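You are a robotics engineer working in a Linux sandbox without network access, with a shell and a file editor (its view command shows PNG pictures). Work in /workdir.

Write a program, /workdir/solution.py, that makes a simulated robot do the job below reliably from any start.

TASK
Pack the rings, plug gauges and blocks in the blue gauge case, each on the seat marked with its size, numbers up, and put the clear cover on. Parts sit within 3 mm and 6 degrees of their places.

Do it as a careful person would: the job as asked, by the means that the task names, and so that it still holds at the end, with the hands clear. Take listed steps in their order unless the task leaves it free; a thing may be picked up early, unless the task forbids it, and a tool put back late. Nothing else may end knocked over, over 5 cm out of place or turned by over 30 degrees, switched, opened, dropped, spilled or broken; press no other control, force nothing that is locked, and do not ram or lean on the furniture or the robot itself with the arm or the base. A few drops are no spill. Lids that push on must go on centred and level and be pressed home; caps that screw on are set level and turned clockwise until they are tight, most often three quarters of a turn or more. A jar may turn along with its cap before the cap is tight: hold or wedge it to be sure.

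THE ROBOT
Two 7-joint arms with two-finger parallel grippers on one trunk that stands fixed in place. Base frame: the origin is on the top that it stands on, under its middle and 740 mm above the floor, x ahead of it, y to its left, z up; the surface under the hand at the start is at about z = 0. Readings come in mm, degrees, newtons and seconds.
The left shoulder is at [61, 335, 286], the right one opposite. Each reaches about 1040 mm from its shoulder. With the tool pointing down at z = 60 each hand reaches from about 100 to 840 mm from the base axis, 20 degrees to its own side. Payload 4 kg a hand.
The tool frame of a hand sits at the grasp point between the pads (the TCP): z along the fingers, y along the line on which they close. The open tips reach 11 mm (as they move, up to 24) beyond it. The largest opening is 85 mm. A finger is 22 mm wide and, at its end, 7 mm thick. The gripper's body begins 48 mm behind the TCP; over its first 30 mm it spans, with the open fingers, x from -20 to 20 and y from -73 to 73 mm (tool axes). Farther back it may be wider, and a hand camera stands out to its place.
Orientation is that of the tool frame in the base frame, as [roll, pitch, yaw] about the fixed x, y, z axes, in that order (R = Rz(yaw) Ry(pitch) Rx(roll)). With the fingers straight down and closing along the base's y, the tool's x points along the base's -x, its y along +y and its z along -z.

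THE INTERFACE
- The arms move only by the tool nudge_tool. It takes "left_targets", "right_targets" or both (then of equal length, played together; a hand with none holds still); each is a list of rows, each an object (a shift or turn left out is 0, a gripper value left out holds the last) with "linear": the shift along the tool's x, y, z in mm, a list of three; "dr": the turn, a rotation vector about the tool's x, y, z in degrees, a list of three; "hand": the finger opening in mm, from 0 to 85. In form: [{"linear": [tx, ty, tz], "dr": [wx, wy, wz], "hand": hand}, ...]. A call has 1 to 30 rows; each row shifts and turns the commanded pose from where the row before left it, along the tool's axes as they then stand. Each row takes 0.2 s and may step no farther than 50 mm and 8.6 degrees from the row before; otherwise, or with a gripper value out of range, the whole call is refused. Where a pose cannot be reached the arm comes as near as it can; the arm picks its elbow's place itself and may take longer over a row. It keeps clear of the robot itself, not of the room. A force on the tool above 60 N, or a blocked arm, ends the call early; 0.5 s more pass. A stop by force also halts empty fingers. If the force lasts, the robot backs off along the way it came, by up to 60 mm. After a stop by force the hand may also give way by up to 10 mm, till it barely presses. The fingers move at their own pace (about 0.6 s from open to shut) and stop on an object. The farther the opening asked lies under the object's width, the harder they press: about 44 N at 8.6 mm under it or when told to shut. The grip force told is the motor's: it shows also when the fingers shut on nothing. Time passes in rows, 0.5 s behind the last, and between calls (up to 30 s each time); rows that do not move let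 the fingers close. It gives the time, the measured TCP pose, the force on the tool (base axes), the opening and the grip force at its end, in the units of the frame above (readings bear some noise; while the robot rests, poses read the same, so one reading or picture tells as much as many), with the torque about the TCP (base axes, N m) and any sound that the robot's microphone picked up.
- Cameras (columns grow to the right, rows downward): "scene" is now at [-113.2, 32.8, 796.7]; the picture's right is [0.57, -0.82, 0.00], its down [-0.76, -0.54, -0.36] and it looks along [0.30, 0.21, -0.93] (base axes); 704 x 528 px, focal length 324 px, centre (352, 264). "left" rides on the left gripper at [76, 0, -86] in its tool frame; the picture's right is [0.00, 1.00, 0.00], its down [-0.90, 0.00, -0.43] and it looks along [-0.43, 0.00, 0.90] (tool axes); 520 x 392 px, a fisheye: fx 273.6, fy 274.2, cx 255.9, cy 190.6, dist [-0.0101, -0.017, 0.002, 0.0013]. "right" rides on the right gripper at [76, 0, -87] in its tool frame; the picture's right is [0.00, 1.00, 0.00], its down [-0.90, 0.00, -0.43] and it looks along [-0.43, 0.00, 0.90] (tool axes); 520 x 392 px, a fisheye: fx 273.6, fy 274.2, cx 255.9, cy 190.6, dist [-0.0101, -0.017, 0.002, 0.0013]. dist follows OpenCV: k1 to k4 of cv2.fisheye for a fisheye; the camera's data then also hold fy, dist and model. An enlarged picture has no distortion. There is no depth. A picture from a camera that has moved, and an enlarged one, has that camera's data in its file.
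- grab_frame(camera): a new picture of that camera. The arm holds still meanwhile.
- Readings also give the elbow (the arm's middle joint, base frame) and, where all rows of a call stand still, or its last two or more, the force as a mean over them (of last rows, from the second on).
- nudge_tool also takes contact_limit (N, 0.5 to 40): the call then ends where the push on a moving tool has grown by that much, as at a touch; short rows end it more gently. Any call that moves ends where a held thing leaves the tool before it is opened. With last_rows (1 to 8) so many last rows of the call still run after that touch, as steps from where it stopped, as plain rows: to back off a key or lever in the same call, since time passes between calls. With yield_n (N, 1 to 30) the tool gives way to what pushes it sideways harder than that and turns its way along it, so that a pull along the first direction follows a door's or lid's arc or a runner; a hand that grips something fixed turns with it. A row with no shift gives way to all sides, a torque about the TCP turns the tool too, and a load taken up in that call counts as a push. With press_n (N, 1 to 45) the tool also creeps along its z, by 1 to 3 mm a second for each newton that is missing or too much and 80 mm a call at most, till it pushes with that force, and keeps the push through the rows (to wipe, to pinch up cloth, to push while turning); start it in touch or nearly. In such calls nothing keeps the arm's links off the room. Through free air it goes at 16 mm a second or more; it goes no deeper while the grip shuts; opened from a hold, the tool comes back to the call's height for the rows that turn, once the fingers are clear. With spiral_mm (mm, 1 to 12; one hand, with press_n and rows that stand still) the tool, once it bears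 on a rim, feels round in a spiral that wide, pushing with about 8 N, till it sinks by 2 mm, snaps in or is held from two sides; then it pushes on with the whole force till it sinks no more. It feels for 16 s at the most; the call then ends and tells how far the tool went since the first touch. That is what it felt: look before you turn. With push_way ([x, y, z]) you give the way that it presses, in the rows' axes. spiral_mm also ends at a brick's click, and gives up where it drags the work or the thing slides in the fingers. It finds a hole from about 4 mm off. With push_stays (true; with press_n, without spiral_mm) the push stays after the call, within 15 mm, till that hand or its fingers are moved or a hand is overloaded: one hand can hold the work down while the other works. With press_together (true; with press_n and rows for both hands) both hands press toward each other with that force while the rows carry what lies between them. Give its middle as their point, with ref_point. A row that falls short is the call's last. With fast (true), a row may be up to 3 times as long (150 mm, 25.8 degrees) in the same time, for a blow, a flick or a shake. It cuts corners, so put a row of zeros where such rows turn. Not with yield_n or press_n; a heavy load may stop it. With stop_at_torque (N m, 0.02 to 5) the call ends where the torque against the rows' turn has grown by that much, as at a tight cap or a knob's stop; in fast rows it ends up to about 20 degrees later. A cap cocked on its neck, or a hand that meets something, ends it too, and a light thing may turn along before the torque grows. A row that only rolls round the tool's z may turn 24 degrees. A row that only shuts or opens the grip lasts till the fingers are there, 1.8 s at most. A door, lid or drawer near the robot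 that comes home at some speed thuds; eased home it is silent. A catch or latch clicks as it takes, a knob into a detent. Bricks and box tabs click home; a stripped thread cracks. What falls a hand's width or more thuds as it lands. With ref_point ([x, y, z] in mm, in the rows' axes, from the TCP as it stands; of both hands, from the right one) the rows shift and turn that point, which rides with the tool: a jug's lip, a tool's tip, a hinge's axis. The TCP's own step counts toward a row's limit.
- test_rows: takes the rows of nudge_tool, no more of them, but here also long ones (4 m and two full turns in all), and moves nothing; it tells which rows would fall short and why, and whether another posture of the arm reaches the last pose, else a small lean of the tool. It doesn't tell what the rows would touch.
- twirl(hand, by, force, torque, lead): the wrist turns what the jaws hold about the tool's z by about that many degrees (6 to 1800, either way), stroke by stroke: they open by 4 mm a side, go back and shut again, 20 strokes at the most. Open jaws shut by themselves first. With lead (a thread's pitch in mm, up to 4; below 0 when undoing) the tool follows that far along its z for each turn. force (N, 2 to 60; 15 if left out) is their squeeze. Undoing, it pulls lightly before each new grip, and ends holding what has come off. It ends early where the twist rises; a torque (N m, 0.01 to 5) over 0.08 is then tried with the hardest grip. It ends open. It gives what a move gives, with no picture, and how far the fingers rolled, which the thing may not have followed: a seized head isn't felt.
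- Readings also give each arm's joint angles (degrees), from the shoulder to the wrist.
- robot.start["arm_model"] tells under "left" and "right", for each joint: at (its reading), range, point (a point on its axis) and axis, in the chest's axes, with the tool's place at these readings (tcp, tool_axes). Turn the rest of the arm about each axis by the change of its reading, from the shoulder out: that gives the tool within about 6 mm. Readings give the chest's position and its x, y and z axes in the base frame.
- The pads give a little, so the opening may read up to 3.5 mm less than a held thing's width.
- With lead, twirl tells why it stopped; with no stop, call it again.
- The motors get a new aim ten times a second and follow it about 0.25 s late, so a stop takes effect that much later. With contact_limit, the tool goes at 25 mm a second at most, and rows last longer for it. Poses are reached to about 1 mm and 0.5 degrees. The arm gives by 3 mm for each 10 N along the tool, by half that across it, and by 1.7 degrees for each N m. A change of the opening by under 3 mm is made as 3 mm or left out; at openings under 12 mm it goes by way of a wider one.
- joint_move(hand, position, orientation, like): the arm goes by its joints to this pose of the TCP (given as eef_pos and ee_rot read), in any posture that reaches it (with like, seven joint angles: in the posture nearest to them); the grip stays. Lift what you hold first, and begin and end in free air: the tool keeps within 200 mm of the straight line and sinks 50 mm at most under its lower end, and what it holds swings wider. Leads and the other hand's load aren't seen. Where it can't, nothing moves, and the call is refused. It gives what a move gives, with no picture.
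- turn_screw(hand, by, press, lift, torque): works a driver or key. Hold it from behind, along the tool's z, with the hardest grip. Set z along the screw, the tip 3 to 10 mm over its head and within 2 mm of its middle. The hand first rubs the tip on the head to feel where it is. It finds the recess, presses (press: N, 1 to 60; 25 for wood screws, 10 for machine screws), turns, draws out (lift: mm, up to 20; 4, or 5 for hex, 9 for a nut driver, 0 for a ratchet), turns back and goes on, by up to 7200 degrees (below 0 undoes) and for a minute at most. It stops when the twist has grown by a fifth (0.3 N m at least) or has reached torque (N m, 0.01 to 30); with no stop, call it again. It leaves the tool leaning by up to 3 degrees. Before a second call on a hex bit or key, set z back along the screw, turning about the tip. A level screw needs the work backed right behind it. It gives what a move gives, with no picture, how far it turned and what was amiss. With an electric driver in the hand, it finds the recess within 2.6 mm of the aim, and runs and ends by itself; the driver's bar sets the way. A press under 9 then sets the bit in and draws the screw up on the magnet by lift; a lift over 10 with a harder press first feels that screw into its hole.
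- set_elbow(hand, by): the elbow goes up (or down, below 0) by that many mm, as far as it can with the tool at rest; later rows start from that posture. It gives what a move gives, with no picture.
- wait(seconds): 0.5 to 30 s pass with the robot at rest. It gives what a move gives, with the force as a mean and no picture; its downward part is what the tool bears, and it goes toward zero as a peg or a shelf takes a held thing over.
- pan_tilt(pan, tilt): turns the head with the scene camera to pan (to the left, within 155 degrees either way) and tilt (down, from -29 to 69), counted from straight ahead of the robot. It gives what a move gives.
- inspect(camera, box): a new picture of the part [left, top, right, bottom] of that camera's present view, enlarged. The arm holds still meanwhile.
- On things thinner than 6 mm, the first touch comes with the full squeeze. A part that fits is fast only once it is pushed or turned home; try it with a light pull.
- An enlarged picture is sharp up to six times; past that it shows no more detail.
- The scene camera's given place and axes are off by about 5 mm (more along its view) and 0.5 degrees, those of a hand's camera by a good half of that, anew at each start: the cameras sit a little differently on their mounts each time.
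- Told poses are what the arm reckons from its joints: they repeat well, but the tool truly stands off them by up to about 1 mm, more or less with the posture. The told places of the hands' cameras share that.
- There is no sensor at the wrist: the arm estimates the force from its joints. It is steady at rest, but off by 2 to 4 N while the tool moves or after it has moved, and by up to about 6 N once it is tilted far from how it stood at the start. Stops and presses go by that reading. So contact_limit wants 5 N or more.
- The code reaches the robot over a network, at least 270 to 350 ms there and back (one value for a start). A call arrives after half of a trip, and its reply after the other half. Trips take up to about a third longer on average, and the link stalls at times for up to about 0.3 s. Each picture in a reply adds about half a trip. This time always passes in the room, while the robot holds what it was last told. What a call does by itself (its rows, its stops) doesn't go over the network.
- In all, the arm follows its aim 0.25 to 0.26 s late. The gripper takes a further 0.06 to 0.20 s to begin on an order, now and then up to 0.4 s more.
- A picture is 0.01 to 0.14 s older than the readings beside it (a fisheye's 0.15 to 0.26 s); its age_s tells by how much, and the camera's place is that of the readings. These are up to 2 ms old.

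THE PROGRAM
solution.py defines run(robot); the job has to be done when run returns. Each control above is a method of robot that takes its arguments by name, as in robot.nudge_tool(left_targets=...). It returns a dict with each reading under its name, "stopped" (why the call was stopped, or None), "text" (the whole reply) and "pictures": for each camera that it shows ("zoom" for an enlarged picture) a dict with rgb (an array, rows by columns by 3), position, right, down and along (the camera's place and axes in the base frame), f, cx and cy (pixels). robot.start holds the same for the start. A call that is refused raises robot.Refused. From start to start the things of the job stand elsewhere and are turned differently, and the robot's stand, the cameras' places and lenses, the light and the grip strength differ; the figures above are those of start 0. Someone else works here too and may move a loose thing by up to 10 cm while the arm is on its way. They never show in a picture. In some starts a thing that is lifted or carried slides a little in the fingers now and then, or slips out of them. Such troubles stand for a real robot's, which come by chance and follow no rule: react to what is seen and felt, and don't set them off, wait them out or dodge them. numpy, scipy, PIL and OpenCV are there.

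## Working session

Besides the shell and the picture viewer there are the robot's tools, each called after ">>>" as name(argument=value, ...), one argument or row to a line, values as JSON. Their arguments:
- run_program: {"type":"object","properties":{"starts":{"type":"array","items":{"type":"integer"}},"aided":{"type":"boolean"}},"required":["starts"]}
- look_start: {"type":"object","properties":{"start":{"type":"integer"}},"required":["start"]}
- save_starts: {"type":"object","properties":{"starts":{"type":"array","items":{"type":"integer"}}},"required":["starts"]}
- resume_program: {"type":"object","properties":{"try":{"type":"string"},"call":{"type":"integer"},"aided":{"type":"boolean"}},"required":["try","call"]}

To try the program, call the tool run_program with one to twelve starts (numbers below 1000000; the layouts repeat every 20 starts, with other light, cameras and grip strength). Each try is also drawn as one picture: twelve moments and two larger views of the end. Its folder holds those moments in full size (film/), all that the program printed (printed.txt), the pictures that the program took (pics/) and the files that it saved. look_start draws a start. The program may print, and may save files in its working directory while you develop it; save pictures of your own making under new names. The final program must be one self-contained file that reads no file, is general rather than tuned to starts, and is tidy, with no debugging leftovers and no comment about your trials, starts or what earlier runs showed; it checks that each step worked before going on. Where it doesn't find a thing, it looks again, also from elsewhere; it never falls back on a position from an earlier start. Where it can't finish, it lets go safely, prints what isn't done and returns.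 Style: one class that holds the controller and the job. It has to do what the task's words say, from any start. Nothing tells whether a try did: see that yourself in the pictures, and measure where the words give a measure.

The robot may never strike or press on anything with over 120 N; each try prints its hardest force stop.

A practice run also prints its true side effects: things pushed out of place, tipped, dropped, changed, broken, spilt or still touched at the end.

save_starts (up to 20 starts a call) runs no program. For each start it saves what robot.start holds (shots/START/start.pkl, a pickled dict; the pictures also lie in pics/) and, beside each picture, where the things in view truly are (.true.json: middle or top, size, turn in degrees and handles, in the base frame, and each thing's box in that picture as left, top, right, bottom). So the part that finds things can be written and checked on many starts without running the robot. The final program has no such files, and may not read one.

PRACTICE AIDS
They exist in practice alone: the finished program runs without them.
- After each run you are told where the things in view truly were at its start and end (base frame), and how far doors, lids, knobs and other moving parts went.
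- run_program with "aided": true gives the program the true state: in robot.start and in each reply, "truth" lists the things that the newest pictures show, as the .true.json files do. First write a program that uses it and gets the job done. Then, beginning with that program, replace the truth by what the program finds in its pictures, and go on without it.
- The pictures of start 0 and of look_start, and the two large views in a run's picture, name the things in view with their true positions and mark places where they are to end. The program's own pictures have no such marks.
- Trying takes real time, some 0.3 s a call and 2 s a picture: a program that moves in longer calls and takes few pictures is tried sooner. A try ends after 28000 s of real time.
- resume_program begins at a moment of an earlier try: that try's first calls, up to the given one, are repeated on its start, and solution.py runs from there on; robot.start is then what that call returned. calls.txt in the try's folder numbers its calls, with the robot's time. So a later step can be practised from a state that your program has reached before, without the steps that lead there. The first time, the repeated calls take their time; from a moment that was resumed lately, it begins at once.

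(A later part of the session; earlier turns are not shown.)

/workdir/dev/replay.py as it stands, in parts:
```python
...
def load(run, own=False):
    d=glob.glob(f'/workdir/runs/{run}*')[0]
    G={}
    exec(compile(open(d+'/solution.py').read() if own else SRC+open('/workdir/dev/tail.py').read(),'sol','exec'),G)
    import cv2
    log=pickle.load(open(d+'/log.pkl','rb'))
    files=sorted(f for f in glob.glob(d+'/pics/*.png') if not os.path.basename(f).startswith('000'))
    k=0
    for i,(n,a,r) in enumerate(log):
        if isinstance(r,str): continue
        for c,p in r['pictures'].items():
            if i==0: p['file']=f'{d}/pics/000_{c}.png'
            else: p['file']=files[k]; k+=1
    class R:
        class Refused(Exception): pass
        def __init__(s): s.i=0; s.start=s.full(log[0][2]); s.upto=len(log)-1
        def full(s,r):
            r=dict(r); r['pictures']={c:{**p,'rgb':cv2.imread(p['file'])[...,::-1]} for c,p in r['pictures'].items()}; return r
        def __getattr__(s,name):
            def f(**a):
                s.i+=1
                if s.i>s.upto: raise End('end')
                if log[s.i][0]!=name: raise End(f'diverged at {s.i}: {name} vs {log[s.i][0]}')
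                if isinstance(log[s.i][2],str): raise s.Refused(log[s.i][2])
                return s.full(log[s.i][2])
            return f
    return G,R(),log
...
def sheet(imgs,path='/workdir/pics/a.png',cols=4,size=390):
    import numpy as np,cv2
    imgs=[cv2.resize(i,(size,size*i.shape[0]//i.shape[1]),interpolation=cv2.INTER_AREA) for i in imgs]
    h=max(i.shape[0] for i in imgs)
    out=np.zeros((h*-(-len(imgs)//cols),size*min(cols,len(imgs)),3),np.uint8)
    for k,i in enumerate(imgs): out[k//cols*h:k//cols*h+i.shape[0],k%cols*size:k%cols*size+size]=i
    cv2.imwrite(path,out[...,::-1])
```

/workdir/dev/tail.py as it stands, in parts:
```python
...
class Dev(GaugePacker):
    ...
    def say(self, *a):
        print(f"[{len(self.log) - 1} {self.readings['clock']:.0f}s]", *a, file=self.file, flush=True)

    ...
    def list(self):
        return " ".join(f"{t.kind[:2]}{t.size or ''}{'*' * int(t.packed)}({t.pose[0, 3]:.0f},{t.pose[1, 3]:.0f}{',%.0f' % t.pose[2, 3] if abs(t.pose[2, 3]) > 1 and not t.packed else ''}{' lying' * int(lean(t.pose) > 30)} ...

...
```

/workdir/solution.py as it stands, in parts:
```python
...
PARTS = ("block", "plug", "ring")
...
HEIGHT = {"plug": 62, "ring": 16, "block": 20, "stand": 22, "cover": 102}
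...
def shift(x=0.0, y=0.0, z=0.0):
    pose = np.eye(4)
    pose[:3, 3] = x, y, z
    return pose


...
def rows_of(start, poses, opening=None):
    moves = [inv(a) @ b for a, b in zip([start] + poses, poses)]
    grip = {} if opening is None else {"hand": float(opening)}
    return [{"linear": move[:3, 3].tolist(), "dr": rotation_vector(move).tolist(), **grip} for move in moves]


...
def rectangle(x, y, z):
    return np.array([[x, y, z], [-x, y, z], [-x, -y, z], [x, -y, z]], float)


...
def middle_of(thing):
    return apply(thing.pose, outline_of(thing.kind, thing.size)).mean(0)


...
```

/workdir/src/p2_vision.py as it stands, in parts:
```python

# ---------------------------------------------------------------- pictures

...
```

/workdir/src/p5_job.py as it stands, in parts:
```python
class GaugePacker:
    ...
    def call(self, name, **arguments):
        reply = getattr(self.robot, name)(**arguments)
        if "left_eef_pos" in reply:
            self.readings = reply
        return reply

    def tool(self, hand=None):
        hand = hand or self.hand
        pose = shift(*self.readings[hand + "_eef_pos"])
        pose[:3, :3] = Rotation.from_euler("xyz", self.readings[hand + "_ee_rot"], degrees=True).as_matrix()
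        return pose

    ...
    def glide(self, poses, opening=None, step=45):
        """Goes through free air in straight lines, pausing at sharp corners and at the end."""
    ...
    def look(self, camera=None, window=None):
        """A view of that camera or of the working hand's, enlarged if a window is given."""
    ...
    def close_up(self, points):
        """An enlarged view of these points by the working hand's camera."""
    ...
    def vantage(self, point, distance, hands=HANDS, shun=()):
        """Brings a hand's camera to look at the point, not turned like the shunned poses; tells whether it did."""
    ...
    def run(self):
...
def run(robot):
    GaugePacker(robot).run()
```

```bash
cd /workdir; grep -E "SLIDE|SETBACK|recovered|stopped|search|joint_move|REFUSED|end;|NO PLAN|lined|survey|test:|done" runs/015_start12/dev.txt | cut -c1-200
```

```text
[10 12s] survey ca(224,258) st(121,-6) bl55(380,-116) bl40(216,-88) ri25(-46,199) ri30(269,-0) ri20(292,-98) pl(-76,114) pl(-9,298) pl20(256,99) pl(280,-159) co(287,541)
[30 48s] lined up block 40 right tilt 15 cost 0.6 direct True [226.4 -98.6   0. ] TRUE-EST [0.6, 0.6, 0.0] tilt 0 (est 0.0) dyaw -0.6 [ 42.  25. -22. 104.  10.  68.  -6.]
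[44 70s]   stopped: in row 4 (right hand): the force on the tool changed by as muc [219.9 199.6  69.3]
[48 75s]   done True TRUE-EST [-0.7, 0.3, 0.0] tilt 0 (est 0.0) dyaw -0.2
[55 80s] lined up block 55 right tilt 0 cost 0.4 direct True [ 391.5 -126.4    0. ] TRUE-EST [1.5, 0.4, 0.0] tilt 0 (est 0.0) dyaw 0.0 [  1.  26. -42. 106.  20.  56.  71.]
[63 94s]   TRUE SLIDE [-43.  -25.5  82.2  90. ] w 0.0 [394.0, -78.0, 10.0] 90 178.0 tool [405. -26. 114.]
[63 94s]   stopped: in row 6 (right hand): the held thing left the tool; the comma [404.6 -25.5 113.9]
[63 94s] SETBACK the block slipped out of the fingers
[66 97s] recovered ca(234,250) st(129,-17) ri25(-36,188) ri30(279,-12) ri20(302,-109) pl(-65,105) pl(-9,298) pl20(267,91) pl(291,-170) co(291,541) bl55(394,-78)
[73 104s] lined up block 55 right tilt 0 cost 0.2 direct True [393.6 -78.3   0. ] TRUE-EST [0.4, 0.3, 0.0] tilt 90 (est 0.0) dyaw -0.1 [ 32.  23.  -7. 103.   3.  54. -42.]
[90 129s]   done True TRUE-EST [0.5, -0.3, 0.0] tilt 90 (est 0.0) dyaw -0.1
[98 134s] lined up plug 14 right tilt 15 cost 0.6 direct True [ 290.3 -170.     0. ] TRUE-EST [0.7, 1.0, 0.0] tilt 0 (est 0.0) [ 21.  21. -16. 104.   4.  70.  -9.]
[115 162s]   done True TRUE-EST [0.5, 0.2, 0.0] tilt 0 (est 0.0)
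[116 162s]   test: right hand would fall short: row 1 (row 1: the arm would meet the other arm; short by 206.0 mm and 0.0 degrees; another posture of the arm reaches the last pose)
[123 168s]   test: right hand would fall short: row 1 (row 1: the arm would meet the other arm; short by 225.0 mm and 36.0 degrees; another posture of the arm reaches the last pose)
[123 168s] lined up plug 17 right tilt 15 cost 0.8 direct True [-67. 105.   0.] TRUE-EST [0.0, -0.0, 0.0] tilt 0 (est 0.0) [ 84.  39. -24.  76.   5.  79. -46.]
[140 196s]   done True TRUE-EST [0.6, 0.1, 0.0] tilt 0 (est 0.0)
[148 201s] lined up plug 20 right tilt 15 cost 2.0 direct True [267.1  89.3   0. ] TRUE-EST [-0.1, 0.7, 0.0] tilt 0 (est 0.0) [ 46.  39. -15.  74.  -0.  79. -44.]
[154 214s]   stopped: in row 5 (right hand): the held thing left the tool; the comma [284.3  95.  125.2]
[154 214s] SETBACK the plug slipped out of the fingers
[157 217s] recovered ca(234,250) st(130,-15) ri25(-37,189) ri30(279,-10) ri20(302,-109) pl(2,286) co(291,541) pl20(275,93)
[165 221s] lined up plug 20 right tilt 15 cost 2.0 direct True [275.   92.5   0. ] TRUE-EST [-0.0, 0.5, 0.0] tilt 0 (est 0.0) [ 45.  41. -16.  70.  -0.  81. -44.]
[182 249s]   done True TRUE-EST [0.6, 0.5, 0.0] tilt 0 (est 0.0)
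[183 249s]   test: right hand would fall short: row 1 (row 1: the arm would meet the other arm; short by 192.0 mm and 86.0 degrees; another posture of the arm reaches the last pose)
[184 249s]   test: right hand would fall short: row 1 (row 1: the arm would meet the robot's body; short by 53.0 mm and 27.0 degrees; another posture of the arm reaches the last pose)
[187 253s] REFUSED joint_move it found no way there; nothing moved
[188 253s]   test: right hand would fall short: row 1 (row 1: the arm would meet the other arm; short by 215.0 mm and 109.0 degrees; another posture of the arm reaches the last pose)
[189 253s]   test: right hand would fall short: row 1 (row 1: joint 7 at its end (1 is at the shoulder); short by 79.0 mm and 65.0 degrees; another posture of the arm reaches the last pose)
[192 257s] REFUSED joint_move it found no way there; nothing moved
[193 257s]   test: right hand would fall short: row 1 (row 1: the arm would meet the other arm; short by 218.0 mm and 98.0 degrees; another posture of the arm reaches the last pose)
[194 257s]   test: right hand would fall short: row 1 (row 1: joint 7 at its end (1 is at the shoulder); short by 79.0 mm and 65.0 degrees; another posture of the arm reaches the last pose)
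[197 261s] REFUSED joint_move it found no way there; nothing moved
[198 261s]   test: right hand would fall short: row 1 (row 1: the arm would meet the other arm; short by 224.0 mm and 78.0 degrees; another posture of the arm reaches the last pose)
[202 266s] REFUSED joint_move it found no way there; nothing moved
[203 266s]   test: right hand would fall short: row 1 (row 1: the arm would meet the other arm; short by 225.0 mm and 92.0 degrees; another posture of the arm reaches the last pose)
[207 270s] REFUSED joint_move it found no way there; nothing moved
[208 270s]   test: right hand would fall short: row 1 (row 1: the arm would meet the other arm; short by 223.0 mm and 104.0 degrees; another posture of the arm reaches the last pose)
[209 270s]   test: right hand would fall short: row 1 (row 1: the arm would meet the robot's body; short by 60.0 mm and 27.0 degrees; another posture of the arm reaches the last pose)
[212 275s] REFUSED joint_move it found no way there; nothing moved
[225 303s]   test: left hand would fall short: row 1 (row 1: joint 4 at its end (1 is at the shoulder); short by 222.0 mm and 38.0 degrees; another posture of the arm reaches the last pose)
[229 317s]   joint_move [136.  33.  -0. 112.  -1.  80.  -1.] [133.  30.  -4. 111.   0.  84.  -3.]
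[235 318s]   test: left hand would fall short: row 1 (row 1: the arm would meet the robot's body; short by 219.0 mm and 61.0 degrees; another posture of the arm reaches the last pose)
[235 318s] lined up plug 12 left tilt 45 cost 3.3 direct True [  2.7 285.6   0. ] TRUE-EST [-2.7, 2.4, 0.0] tilt 0 (est 0.0) [133.  33.  -4. 112.   0.  80.  -3.]
[242 331s]   test: left hand would fall short: row 2, 3, 4, 5 (row 2: the arm would meet the robot's body; short by 100.0 mm and 8.0 degrees; another posture of the arm reaches the last pose)
[243 331s]   test: left hand would fall short: row 2, 3, 4, 5 (row 2: the arm would meet the robot's body; short by 102.0 mm and 9.0 degrees; another posture of the arm reaches the last pose)
[246 334s] REFUSED joint_move it found no way there; nothing moved
[247 334s]   test: left hand would fall short: row 1, 2, 3, 4 (row 1: the arm would meet the robot's body; short by 116.0 mm and 14.0 degrees; another posture of the arm reaches the last pose)
[248 334s]   test: left hand would fall short: row 1, 2, 3, 4 (row 1: the arm would meet the robot's body; short by 116.0 mm and 14.0 degrees; another posture of the arm reaches the last pose)
[251 336s] REFUSED joint_move it found no way there; nothing moved
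[252 336s]   test: left hand would fall short: row 1, 2, 3, 4, 5 (row 1: the arm would meet the robot's body; short by 81.0 mm and 12.0 degrees; another posture of the arm reaches the last pose)
[253 336s]   test: left hand would fall short: row 1, 2, 3, 4, 5 (row 1: the arm would meet the robot's body; short by 81.0 mm and 12.0 degrees; another posture of the arm reaches the last pose)
[256 339s] REFUSED joint_move it found no way there; nothing moved
[257 339s]   test: left hand would fall short: row 1, 2, 3, 4, 5 (row 1: the arm would meet the robot's body; short by 83.0 mm and 15.0 degrees; another posture of the arm reaches the last pose)
[258 339s]   test: left hand would fall short: row 1, 2, 3, 4, 5 (row 1: the arm would meet the robot's body; short by 83.0 mm and 15.0 degrees; another posture of the arm reaches the last pose)
[261 341s] REFUSED joint_move it found no way there; nothing moved
[262 341s]   test: left hand would fall short: row 1, 2, 3, 4, 5 (row 1: the arm would meet the robot's body; short by 85.0 mm and 18.0 degrees; another posture of the arm reaches the last pose)
[263 341s]   test: left hand would fall short: row 1, 2, 3, 4, 5 (row 1: the arm would meet the robot's body; short by 85.0 mm and 18.0 degrees; another posture of the arm reaches the last pose)
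[266 344s] REFUSED joint_move it found no way there; nothing moved
[269 346s] REFUSED joint_move it found no way there; nothing moved
[270 346s]   test: left hand would fall short: row 7 (row 7: the arm would meet the robot's body; short by 63.0 mm and 0.0 degrees; another posture of the arm reaches the last pose)
[273 348s] REFUSED joint_move it found no way there; nothing moved
[276 350s] REFUSED joint_move it found no way there; nothing moved
[279 352s] REFUSED joint_move it found no way there; nothing moved
[282 354s] REFUSED joint_move it found no way there; nothing moved
[282 354s] SETBACK found no place to set the plug down
[282 354s] recovered ca(235,250) st(130,-15) ri25(-36,190) ri30(279,-10) ri20(302,-109) co(291,541) bl55(357,186)
[283 354s]   test: left hand would fall short: row 2, 3, 4, 5, 6 (row 2: the arm would meet the robot's body; short by 30.0 mm and 32.0 degrees; another posture of the arm reaches the last pose)
[286 357s] REFUSED joint_move it found no way there; nothing moved
[289 359s] REFUSED joint_move it found no way there; nothing moved
[292 361s] REFUSED joint_move it found no way there; nothing moved
[295 363s] REFUSED joint_move it found no way there; nothing moved
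[298 365s] REFUSED joint_move it found no way there; nothing moved
[298 365s] recovered ca(235,250) st(130,-15) ri25(-36,190) ri30(279,-10) ri20(302,-109) co(291,541) bl55(357,186)
[301 367s] REFUSED joint_move it found no way there; nothing moved
[304 369s] REFUSED joint_move it found no way there; nothing moved
[307 371s] REFUSED joint_move it found no way there; nothing moved
[311 381s]   TRUE SLIDE [-0.7 -0.7  1.   6. ] w 16.7 [399.0, -2.0, 46.0] 6 103.0 tool [392.   0.  72.]
[319 396s]   joint_move [140.  27.   2. 112.   5.  70.   8.] [137.  23.  -2. 109.   6.  78.   8.]
[324 398s]   test: left hand would fall short: row 1 (row 1: the arm would meet the robot's body; short by 341.0 mm and 99.0 degrees; another posture of the arm reaches the last pose)
[324 398s] lined up ring 25 left tilt 30 cost 1.6 direct True [-35.5 189.5   0. ] TRUE-EST [-0.5, -0.5, 0.0] tilt 0 (est 0.0) [137.  27.  -3. 112.   7.  71.   6.]
[333 412s] REFUSED joint_move it found no way there; nothing moved
[336 414s] REFUSED joint_move it found no way there; nothing moved
[339 419s]   stopped: (left hand): the held thing left the tool; the commanded pose  [108.6 162.8 226.4]
[339 419s]   joint_move [ 55.  22.   9. 125.  20.  56.  29.] [118.  -0.   4. 133.  24.  70.  37.]
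[341 422s]   TRUE SLIDE [133.5 172.8  56.9   0. ] w 0.0 [107.0, 159.0, 8.0] 0 -50.0 tool [280. 239. 141.]
[341 422s] SETBACK the ring slipped out of the fingers
[344 425s] recovered ca(235,250) st(130,-15) ri30(279,-10) ri20(302,-109) co(291,541) pl12(400,0) pl20(617,-37,9 lying)
[349 431s] SETBACK the plug is no longer where it was
[352 434s] recovered ca(235,250) st(130,-15) ri30(279,-10) ri20(302,-109) co(291,541) pl12(400,0)
[354 434s]   test: left hand would fall short: row 1 (row 1: joint 6, 7 at its end (1 is at the shoulder); short by 188.0 mm and 80.0 degrees; another posture of the arm reaches the last pose)
[359 441s] lined up ring 30 left tilt 15 cost 0.6 direct True [279.4 -10.    0. ] TRUE-EST [-0.4, 0.0, 0.0] tilt 0 (est 0.0) [ 74.  38.  28.  84. -14.  77.  15.]
[376 468s]   done True TRUE-EST [-0.2, 0.4, 0.0] tilt 0 (est 0.0)
[383 474s] lined up ring 20 left tilt 15 cost 0.5 direct True [ 303.1 -107.7    0. ] TRUE-EST [-0.1, -0.3, 0.0] tilt 0 (est 0.0) [ 72.  51.  25.  58. -17.  90.  10.]
[391 489s]   TRUE SLIDE [ 0.4 -0.2  3.2  0. ] w 43.5 [279.0, 175.0, 121.0] 0 45.0 tool [282. 174. 142.]
[397 496s]   stopped: in row 6 (left hand): the force on the tool changed by as much [282.8 174.7  65.5]
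[400 499s]   done True TRUE-EST [-0.3, 0.7, 0.0] tilt 0 (est 0.0)
[407 505s] survey ca(236,250) st(130,-14) co(291,541) pl12(395,-2) ri25(97,168) pl(151,228,36) pl(152,279,36)
[407 505s]   NO PLAN plug 13.34060339202092
[410 516s]   NO PLAN plug 13.34060339202092
[413 525s]   NO PLAN plug 13.34060339202092
[416 534s]   NO PLAN plug 13.34060339202092
[416 534s] SETBACK no arm can take the plug where it is
[418 539s] recovered ca(236,250) st(129,-16) co(292,542) pl12(395,-2) ri25(107,159) pl(151,228,36) pl(152,279,36)
[418 539s]   NO PLAN plug 13.587289111685687
[421 545s]   NO PLAN plug 13.587289111685687
[424 553s]   NO PLAN plug 13.587289111685687
[427 560s]   NO PLAN plug 13.587289111685687
[427 560s] SETBACK no arm can take the plug where it is
[429 564s] recovered ca(236,250) st(129,-16) co(293,542) pl12(395,-2) ri25(106,159) pl(151,228,36) pl(152,279,36)
[429 564s]   NO PLAN plug 13.587289111685687
[432 571s]   NO PLAN plug 13.587289111685687
[435 580s]   NO PLAN plug 13.587289111685687
[440 593s]   NO PLAN plug 13.587289111685687
[440 593s] SETBACK no arm can take the plug where it is
[442 598s] recovered ca(236,250) st(130,-16) co(291,541) pl12(395,-2) ri25(107,159) pl(151,228,36) pl(152,279,36)
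[442 598s]   NO PLAN plug 13.34060339202092
[445 607s]   NO PLAN plug 13.34060339202092
[446 607s]   test: right hand would fall short: row 5 (row 5: the arm would meet the other arm; short by 6.0 mm and 5.0 degrees; no clear posture reaches the last pose from here; it does with the tool
[447 607s]   test: right hand would fall short: row 5 (row 5: the arm would meet the other arm; short by 6.0 mm and 5.0 degrees; no clear posture reaches the last pose from here; it does with the tool
[450 613s] REFUSED joint_move it found no way there; nothing moved
[451 613s]   test: right hand would fall short: row 5 (row 5: the arm would meet the other arm; short by 4.0 mm and 3.0 degrees; no clear posture reaches the last pose from here; it does with the tool
[452 613s]   test: right hand would fall short: row 5 (row 5: the arm would meet the other arm; short by 4.0 mm and 3.0 degrees; no clear posture reaches the last pose from here; it does with the tool
[455 615s] REFUSED joint_move it found no way there; nothing moved
[458 621s]   NO PLAN plug 13.34060339202092
[461 629s]   NO PLAN plug 13.34060339202092
[461 629s] SETBACK no arm can take the plug where it is
[463 633s] recovered ca(236,250) st(130,-15) co(291,542) pl12(395,-2) ri25(107,159) pl(151,228,36) pl(152,279,36)
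[470 639s] lined up ring 25 right tilt 0 cost 0.6 direct True [106.9 159.4   0. ] TRUE-EST [0.1, -0.4, 0.0] tilt 0 (est 0.0) [ 58.  39. -44.  88.  29.  65. -93.]
[487 665s]   done True TRUE-EST [0.1, 0.6, 0.0] tilt 0 (est 0.0)
[495 669s] lined up plug 12 right tilt 0 cost 0.0 direct True [394.4  -1.6   0. ] TRUE-EST [0.6, 0.6, 0.0] tilt 0 (est 0.0) [  33.   28.  -17.   90.    9.   63. -142.]
[512 695s]   done True TRUE-EST [1.0, 0.4, 0.0] tilt 0 (est 0.0)
[524 711s] lined up cover None left tilt 15 cost 1.6 direct True [290.4 541.7   0. ] TRUE-EST [0.6, 0.3, 0.0] tilt 0 (est 0.0) dyaw -0.0 [-23.  20.  20.  96.  -2.  79.  20.]
[533 728s]   joint_move [ 46.   0.   3. 131.  13.  60.  40.] [ 34.  -7.  -7. 120.  10.  77.  45.]
[541 738s]   stopped: in row 10 (left hand): the force on the tool changed by as muc [235.  251.1 121.2]
[544 742s]   done True TRUE-EST [0.1, 0.3, 0.0] tilt 0 (est 0.0) dyaw 0.1
[546 746s] end; real 1621s cpu 101s
```

```bash
cd /workdir && for k in 4 8 0 13 6 14 3 9 15 1 19; do echo == $k; grep -E "SLIDE|SETBACK|stopped|search|joint_move|REFUSED|NO PLAN|direct False|read None" runs/015_start$k/dev.txt | sed 's/the force on the tool changed.*\[/F [/; s/the held thing left.*\[/LEFT [/' | cut -c1-130; done; cd dev; python3 slides.py 015 | grep OUT; grep -h shows_seated ../runs/015*/dev.txt | awk '{print $5,$6}' | sort | awk '{a[$1]=a[$1]" "$2; n[$1]++} END{for(k in a) print k, n[k], substr(a[k],1,100)}'
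```

```text
== 4
[12 21s] search True ca(312,-202) st(420,65) bl55(415,278) bl40(250,204) ri25(153,136) ri30(609,-91) ri20(500,-185) pl(223,-9) pl(
[33 52s] SETBACK the block has moved
[109 147s]   NO PLAN plug 2.7970931804953443
[134 184s]   stopped: in row 5 (left hand): F [ 388.9 -217.6   89.6]
[135 186s]   stopped: in row 5 (left hand): F [ 389.2 -217.6   89.6]
[167 227s]   stopped: in row 6 (left hand): F [ 383.2 -272.3   90.6]
[303 410s]   stopped: in row 10 (right hand): F [ 315.4 -199.8  120.3]
== 8
[35 54s] search True ca(283,298) st(175,35) bl55(193,-176) bl40(282,-122) ri30(323,112) ri25(550,244) ri20(347,-7) pl(257,-53) pl2
[65 99s]   TRUE SLIDE [-0.4 -0.2 -0.   3. ] w 19.9 [270.0, 344.0, 49.0] 3 -90.0 tool [270. 342.  74.]
[77 115s]   stopped: in row 4 (right hand): F [269.7 342.8  69.8]
[244 329s] SETBACK the ring has moved
[334 462s]   stopped: in row 10 (left hand): F [285.  297.9 120.5]
== 0
[28 46s]   joint_move [31. 51.  1. 38. -1. 91. 10.] [31. 51.  1. 38. -1. 91. 10.]
[31 48s] search True ca(290,200) st(179,-64) bl55(396,-160) bl40(113,28) ri25(54,183) ri30(448,-104) ri20(297,-167) pl(43,-77) pl(
[31 48s]   NO PLAN block 13.214037020305677
[43 71s]   NO PLAN block 2.5469175428923245
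[307 457s]   stopped: in row 10 (left hand): F [285.2 198.4 119.7]
== 13
[43 68s]   stopped: in row 4 (right hand): F [ 330.4 -245.9   62.7]
[67 99s]   stopped: in row 5 (right hand): F [ 329.9 -145.3   63.5]
[279 382s]   stopped: in row 10 (right hand): F [ 315.6 -200.9  119.7]
== 6
[282 384s]   stopped: in row 10 (left hand): F [285.9 200.3 121.1]
== 14
[144 201s]   stopped: in row 6 (left hand): F [ 333.8 -276.7   90.9]
[145 203s]   stopped: in row 6 (left hand): F [ 333.9 -277.    90.5]
[177 245s]   stopped: in row 6 (left hand): F [ 331.7 -325.1   91.9]
[290 416s]   stopped: in row 10 (right hand): F [ 265.  -250.4  120.1]
== 3
[44 69s]   stopped: in row 4 (right hand): F [319.9 296.   67.8]
[52 78s]   stopped: in row 4 (right hand): F [320.7 297.9  69.9]
[61 90s]   stopped: in row 4 (right hand): F [319.4 296.   69.1]
[88 125s]   TRUE SLIDE [0.1 0.2 2.3 0. ] w 20.1 [320.0, 196.0, 117.0] 0 90.0 tool [320. 196. 143.]
[119 161s]   stopped: in row 6 (right hand): F [267.5 276.4  88.8]
[267 340s]   TRUE SLIDE [-1.1  0.4 -0.4  3. ] w 55.4 [380.0, 319.0, 45.0] 3 -70.0 tool [379. 318.  62.]
[305 396s]   stopped: in row 9 (left hand): F [334.7 249.7 118.8]
== 9
[34 54s]   stopped: in row 4 (right hand): LEFT [118.5  81.   98.3]
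[34 54s] SETBACK the block slipped out of the fingers
[63 91s]   TRUE SLIDE [-0.7 -0.1  0.9  8. ] w 20.1 [320.0, 144.0, 43.0] 8 90.0 tool [321. 151.  68.]
[68 98s]   TRUE SLIDE [-0.1  0.5 -1.  -7. ] w 20.1 [320.0, 144.0, 76.0] 1 89.0 tool [321. 146. 101.]
[196 262s]   stopped: in row 6 (right hand): F [267.3 278.7  89.2]
[311 426s]   stopped: in row 9 (left hand): F [334.2 198.5 120.2]
== 15
[267 362s]   stopped: in row 10 (left hand): F [334.8 149.7 118.1]
== 1
[34 55s]   stopped: in row 5 (left hand): LEFT [ 288.5 -108.6  102.1]
[34 55s] SETBACK the block slipped out of the fingers
[52 77s]   TRUE SLIDE [21.3 -0.3 78.2  0. ] w 0.0 [220.0, 96.0, 39.0] 180 -90.0 tool [220.  91. 144.]
[52 77s]   stopped: in row 11 (left hand): LEFT [219.5  90.9 144.3]
[52 77s] SETBACK the block slipped out of the fingers
[107 148s]   stopped: in row 7 (left hand): F [168.2 173.6  77.4]
[120 161s] SETBACK the plug has moved
[304 400s] SETBACK the cover has moved
[325 429s]   TRUE SLIDE [ 0.6 -0.4  5.2  0. ] w 18.1 [234.0, 151.0, 142.0] 0 -90.0 tool [234. 152. 200.]
[331 437s]   stopped: in row 9 (left hand): F [234.6 150.5 124.9]
[332 438s]   stopped: in row 3 (left hand): F [234.7 150.5 124.9]
[339 448s]   stopped: in row 10 (left hand): F [234.7 151.  125. ]
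== 19
[42 64s]   stopped: in row 4 (left hand): F [ 329.6 -145.2   67. ]
[109 147s]   stopped: in row 5 (left hand): LEFT [367.1 100.4 126.3]
[109 147s] SETBACK the plug slipped out of the fingers
[250 324s]   TRUE SLIDE [1.5 1.  4.3 1. ] w 54.0 [269.0, -269.0, 119.0] 1 -180.0 tool [ 270. -268.  141.]
[304 408s]   stopped: in row 9 (right hand): F [ 314.1 -198.9  119.9]
/015_start1 34 call+1 OUT length bl tooltilt 15 from [288. -88.  10.] tool [ 288. -109.  102.] to [291.0, -144.0, 10.0] tilt 180 in tool0 [ 54.   0. -15.]
/015_start1 52 call+3 OUT length bl tooltilt 15 from [ 290. -144.   10.] tool [220.  91. 144.] to [220.0, 96.0, 39.0] tilt 180 in tool0 [-198.  153.   23.]
015_start12 63 call+3 OUT length bl tooltilt 2 from [ 393. -126.   10.] tool [405. -26. 114.] to [394.0, -78.0, 10.0] tilt 90 in tool0 [40. 27.  0.]
015_start12 154 call+1 OUT plug gaug tooltilt 15 from [267.  90.  31.] tool [284.  95. 125.] to [273.0, 95.0, 32.0] tilt 4 in tool0 [ 7. -3. -3.]
015_start12 341 call+12 OUT setting r tooltilt 30 from [-36. 189.   8.] tool [280. 239. 141.] to [107.0, 159.0, 8.0] tilt 0 in tool0 [-94. -98.  54.]
015_start19 109 call+1 OUT plug gaug tooltilt 15 from [352.  92.  31.] tool [367. 100. 126.] to [358.0, 94.0, 31.0] tilt 2 in tool0 [-6. -1. -2.]
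/015_start9 34 call+1 OUT length bl tooltilt 0 from [117.  80.  10.] tool [118.  81.  98.] to [118.0, 79.0, 10.0] tilt 0 in tool0 [-0.  1. -0.]
block 49  s0.96 s0.96 s0.96 s0.97 s0.97 s0.97 s0.98 s0.98 s0.98 s0.98 s0.98 s0.98 s0.98 s0.98 s0.98 s0.98 s0.
ring 75  s0.80 s0.81 s0.82 s0.82 s0.83 s0.84 s0.84 s0.85 s0.85 s0.86 s0.86 s0.86 s0.86 s0.86 s0.87 s0.87 s0.
plug 100  s0.57 s0.82 s0.83 s0.85 s0.85 s0.85 s0.86 s0.86 s0.87 s0.88 s0.88 s0.88 s0.88 s0.88 s0.89 s0.89 s0.
cover 12  s0.91 s0.91 s0.92 s0.93 s0.94 s0.95 s0.95 s0.96 s0.97 s0.97 s0.97 s0.98
```

```bash
cd /workdir/dev && cat > pic.py <<'E'
"""pic.py RUN:call[:x0,y0,size] ... -> sheet of the pictures that those calls returned"""
import sys; from replay import *
import numpy as np,cv2
imgs=[]; logs={}
for a in sys.argv[1:]:
    run,call,*crop=a.split(':')
    if run not in logs: logs[run]=load(run,True)[2]
    log=logs[run]; i=int(call)
    while isinstance(log[i][2],str) or not log[i][2]['pictures']: i+=1
    c,p=list(log[i][2]['pictures'].items())[0]; im=cv2.imread(p['file'])[...,::-1]
    if crop: x,y,s=map(int,crop[0].split(',')); im=im[y:y+s*3//4,x:x+s]
    im=cv2.resize(im,(520,520*im.shape[0]//im.shape[1]),interpolation=cv2.INTER_CUBIC)[:400]
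    cv2.putText(im,f'{run[4:]} {i} {c}',(4,16),0,0.6,(255,255,0),2); imgs.append(im)
sheet(imgs,cols=3,size=520)
E
python3 pic.py 015_start12:53:156,120,200 015_start12:70:156,120,200 015_start12:74:156,140,200 015_start1:25:156,120,200 015_start1:38:156,120,200 015_start1:43:156,140,200 015_start1:54 015_start12:343 015_start12:542; grep -n "" ../runs/015_start1/dev.txt | sed -n 3,16p | cut -c1-190
```

```text
3:[21 34s] calibrated left [1.2, -0.5, -2.5] r[0.0, -0.3, -0.1] case [234.8, 150.0, 0.0] r[0.0, 0.0, 89.9] [12, 14, 17, 20]
4:[28 43s] lined up block 40 left tilt 15 cost 1.2 direct True [288.2 -89.8   0. ] TRUE-EST [-0.2, 1.8, 0.0] tilt 0 (est 0.0) dyaw -0.3 [ 42.  58. -61.  65.  46.  97.  -8.]
5:[30 47s]   fit take block s0.99 n90 labels 0 moved [-0.2, 0.1, -0.0] r[0.0, 0.0, 0.2]
6:[34 55s]   stopped: in row 5 (left hand): the held thing left the tool; the comman [ 288.5 -108.6  102.1]
7:[34 55s] SETBACK the block slipped out of the fingers
8:[37 58s] recovered ca(235,150) st(130,-115) bl55(433,-145) ri30(70,141) ri25(258,-213) ri20(422,-40) pl(225,-48) pl20(279,-20) pl(181,-282) pl(362,-155) co(311,468) bl40(290,-144)
9:[37 58s] == block 40 [ 290. -144.    0.]
10:[44 63s] lined up block 40 left tilt 15 cost 0.8 direct True [ 290.3 -144.9    0. ] TRUE-EST [0.7, 0.9, 0.0] tilt 180 (est 0.0) dyaw 0.1 [ 51.  61. -62.  56.  54. 101.  13.]
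11:[46 67s]   fit take block s0.99 n90 labels 0 moved [-0.2, 0.2, 0.0] r[-0.0, -0.0, -0.4]
12:[52 77s]   TRUE SLIDE [21.3 -0.3 78.2  0. ] w 0.0 [220.0, 96.0, 39.0] 180 -90.0 tool [220.  91. 144.]
13:[52 77s]   stopped: in row 11 (left hand): the held thing left the tool; the comma [219.5  90.9 144.3]
14:[52 77s] SETBACK the block slipped out of the fingers
15:[55 80s] recovered ca(235,150) st(130,-115) bl55(433,-146) ri30(70,141) ri25(259,-213) ri20(422,-40) pl(225,-47) pl20(279,-20) pl(181,-282) pl(362,-155) co(311,468)
16:[55 80s] == block 55 [ 433. -146.    0.]
```

View /workdir/pics/a.png

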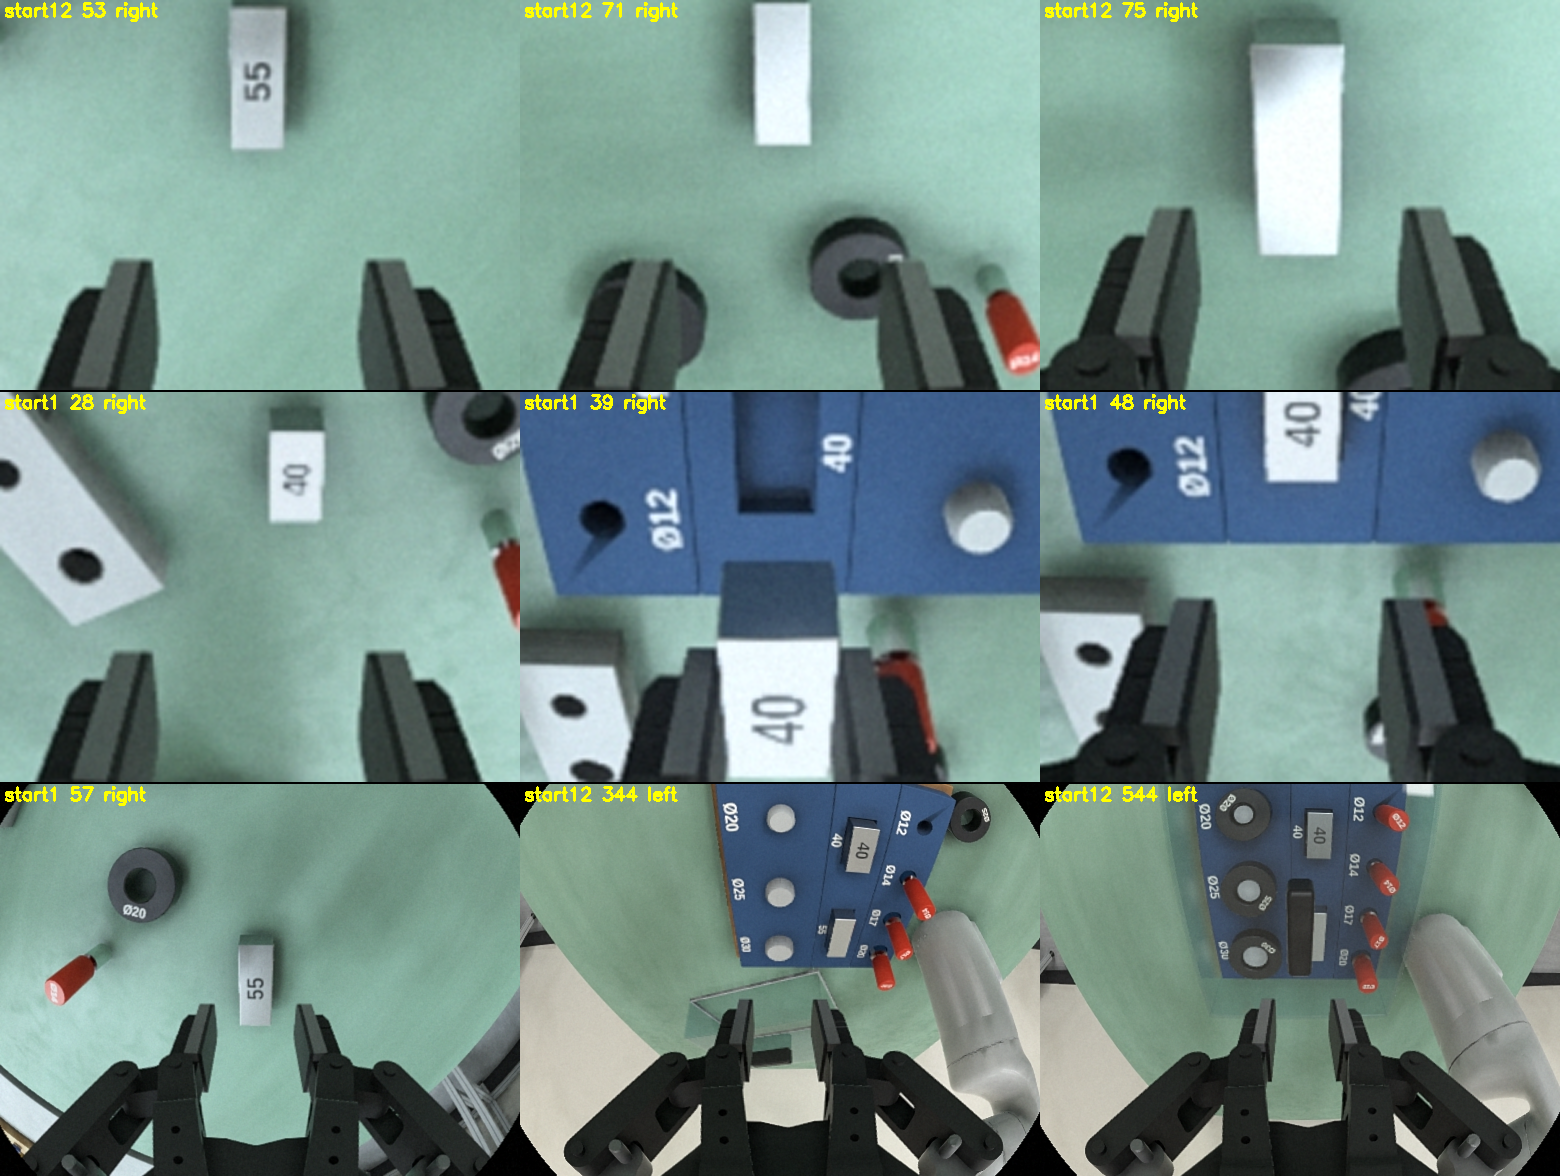

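```bash
cd /workdir && sed -i "s|d=glob.glob(f'/workdir/runs/{run}\*')\[0\]|d=f'/workdir/runs/{run}'|" dev/replay.py && cat > dev/exp_drop.py <<'E'


# ======================= experiment: drop parts in transit and photograph them =======================
class Drop(Dev):
    def __init__(self, robot):
        super().__init__(robot)
        self.rng = np.random.default_rng(int(abs(robot.start["left_eef_pos"][0]) * 10))
        self.given_up, self.armed, self.samples = [], False, []

    def free_sizes(self, kind):
        return [s for s in super().free_sizes(kind) if (kind, s) not in self.given_up]

    def carry(self, goal):
        self.armed = self.rng.random() < 0.85
        return super().carry(goal)

    def play(self, poses, opening=None, **options):
        if not (self.armed and self.load and len(poses) > 3):
            return super().play(poses, opening, **options)
        self.armed = False
        rows = rows_of(self.aims[self.hand], poses, None)[:30]
        k = int(self.rng.choice([self.rng.integers(0, len(rows) - 1), max(0, len(rows) - self.rng.integers(3, 6))]))
        for row in rows[k:]:
            row["hand"] = float(self.load.width + 8)
        self.call("nudge_tool", **{self.hand + "_targets": rows[:k + 3]})
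        self.aims[self.hand] = self.tool()
        thing, self.load = self.load.thing, None
        self.call("wait", seconds=2)
        self.glide([shift(z=60) @ self.aims[self.hand]])
        self.photograph(thing)
        raise RuntimeError("dropped on purpose")

    def photograph(self, thing):
        name = {"ring": "setting ring", "plug": "plug gauge", "block": "length block", "cover": "dust cover"}[thing.kind]
        known = [middle_of(t) for t in self.things if t.kind == thing.kind] + [s["true"]["centre"] for s in self.samples if s["true"]["name"] == name]
        pool = []
        for cam in (self.hand, "scene"):
            self.look(cam)
            pool += [t for t in self.truth if t["name"] == name]
        pool = [t for t in pool if all(norm((np.array(t["centre"]) - k)[:2]) > 22 for k in known)]
        self.given_up.append((thing.kind, thing.size))
        self.done = thing.kind == "cover"
        if not pool:
            return self.say("DROP", thing.kind, thing.size, "not seen")
        t = pool[0]
        self.say("DROP", thing.kind, thing.size, "tool", np.round(self.tool()[:3, 3]), t["centre"], "tilt", t["tilt"], "yaw", t["yaw"])
        sample = dict(true=t, kind=thing.kind, size=thing.size, views=[], things=pickle.loads(pickle.dumps(self.things)))
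        self.samples.append(sample)
        if t["tilt"] > 3 or t["centre"][2] > HEIGHT[thing.kind] / 2 + 3:
            poses = []
            for distance in (170, 130, 130):
                if self.vantage(np.array(t["centre"], float), distance, [self.hand], poses):
                    poses.append(self.tool())
                    for view in (self.look(), self.close_up(np.array(t["centre"]) + rectangle(32, 32, 0))):
                        view.rgb = np.clip(view.rgb, 0, 255).astype(np.uint8)
                        sample["views"].append(view)
        if thing.kind != "cover":
            self.things.append(Record(kind="block", size=40, pose=shift(*t["centre"]) @ shift(z=-5), doubt=14, packed=True, setbacks=0, junk=True))

    def all_of(self, kind, packed=None):
        return [t for t in super().all_of(kind, packed) if not hasattr(t, "junk")]

    def take_stock(self, view):
        super().take_stock(view)
        self.things = [t for t in self.things if t.packed or t.kind not in PARTS
                       or all(norm((middle_of(t) - s["true"]["centre"])[:2]) > 32 for s in self.samples)]

    def check_seats(self):
        return True

    def recover(self):
        self.count = 0
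        if getattr(self, "done", False) or self.readings["clock"] > 900: raise ValueError("finished")
        super().recover()


def run(robot):
    job = Drop(robot)
    import io, contextlib
    try:
        with contextlib.redirect_stdout(io.StringIO()):
            job.run()
    except Exception:
        job.say(traceback.format_exc())
    pickle.dump(job.log, open("log.pkl", "wb"))
    pickle.dump(job.samples, open("samples.pkl", "wb"))
E
cp src/p5_job.py /tmp/p5_015.py; cat src/p[1-5]_*.py dev/tail.py dev/exp_drop.py > solution.py && python3 -m py_compile solution.py
```

```text
(no output)
```

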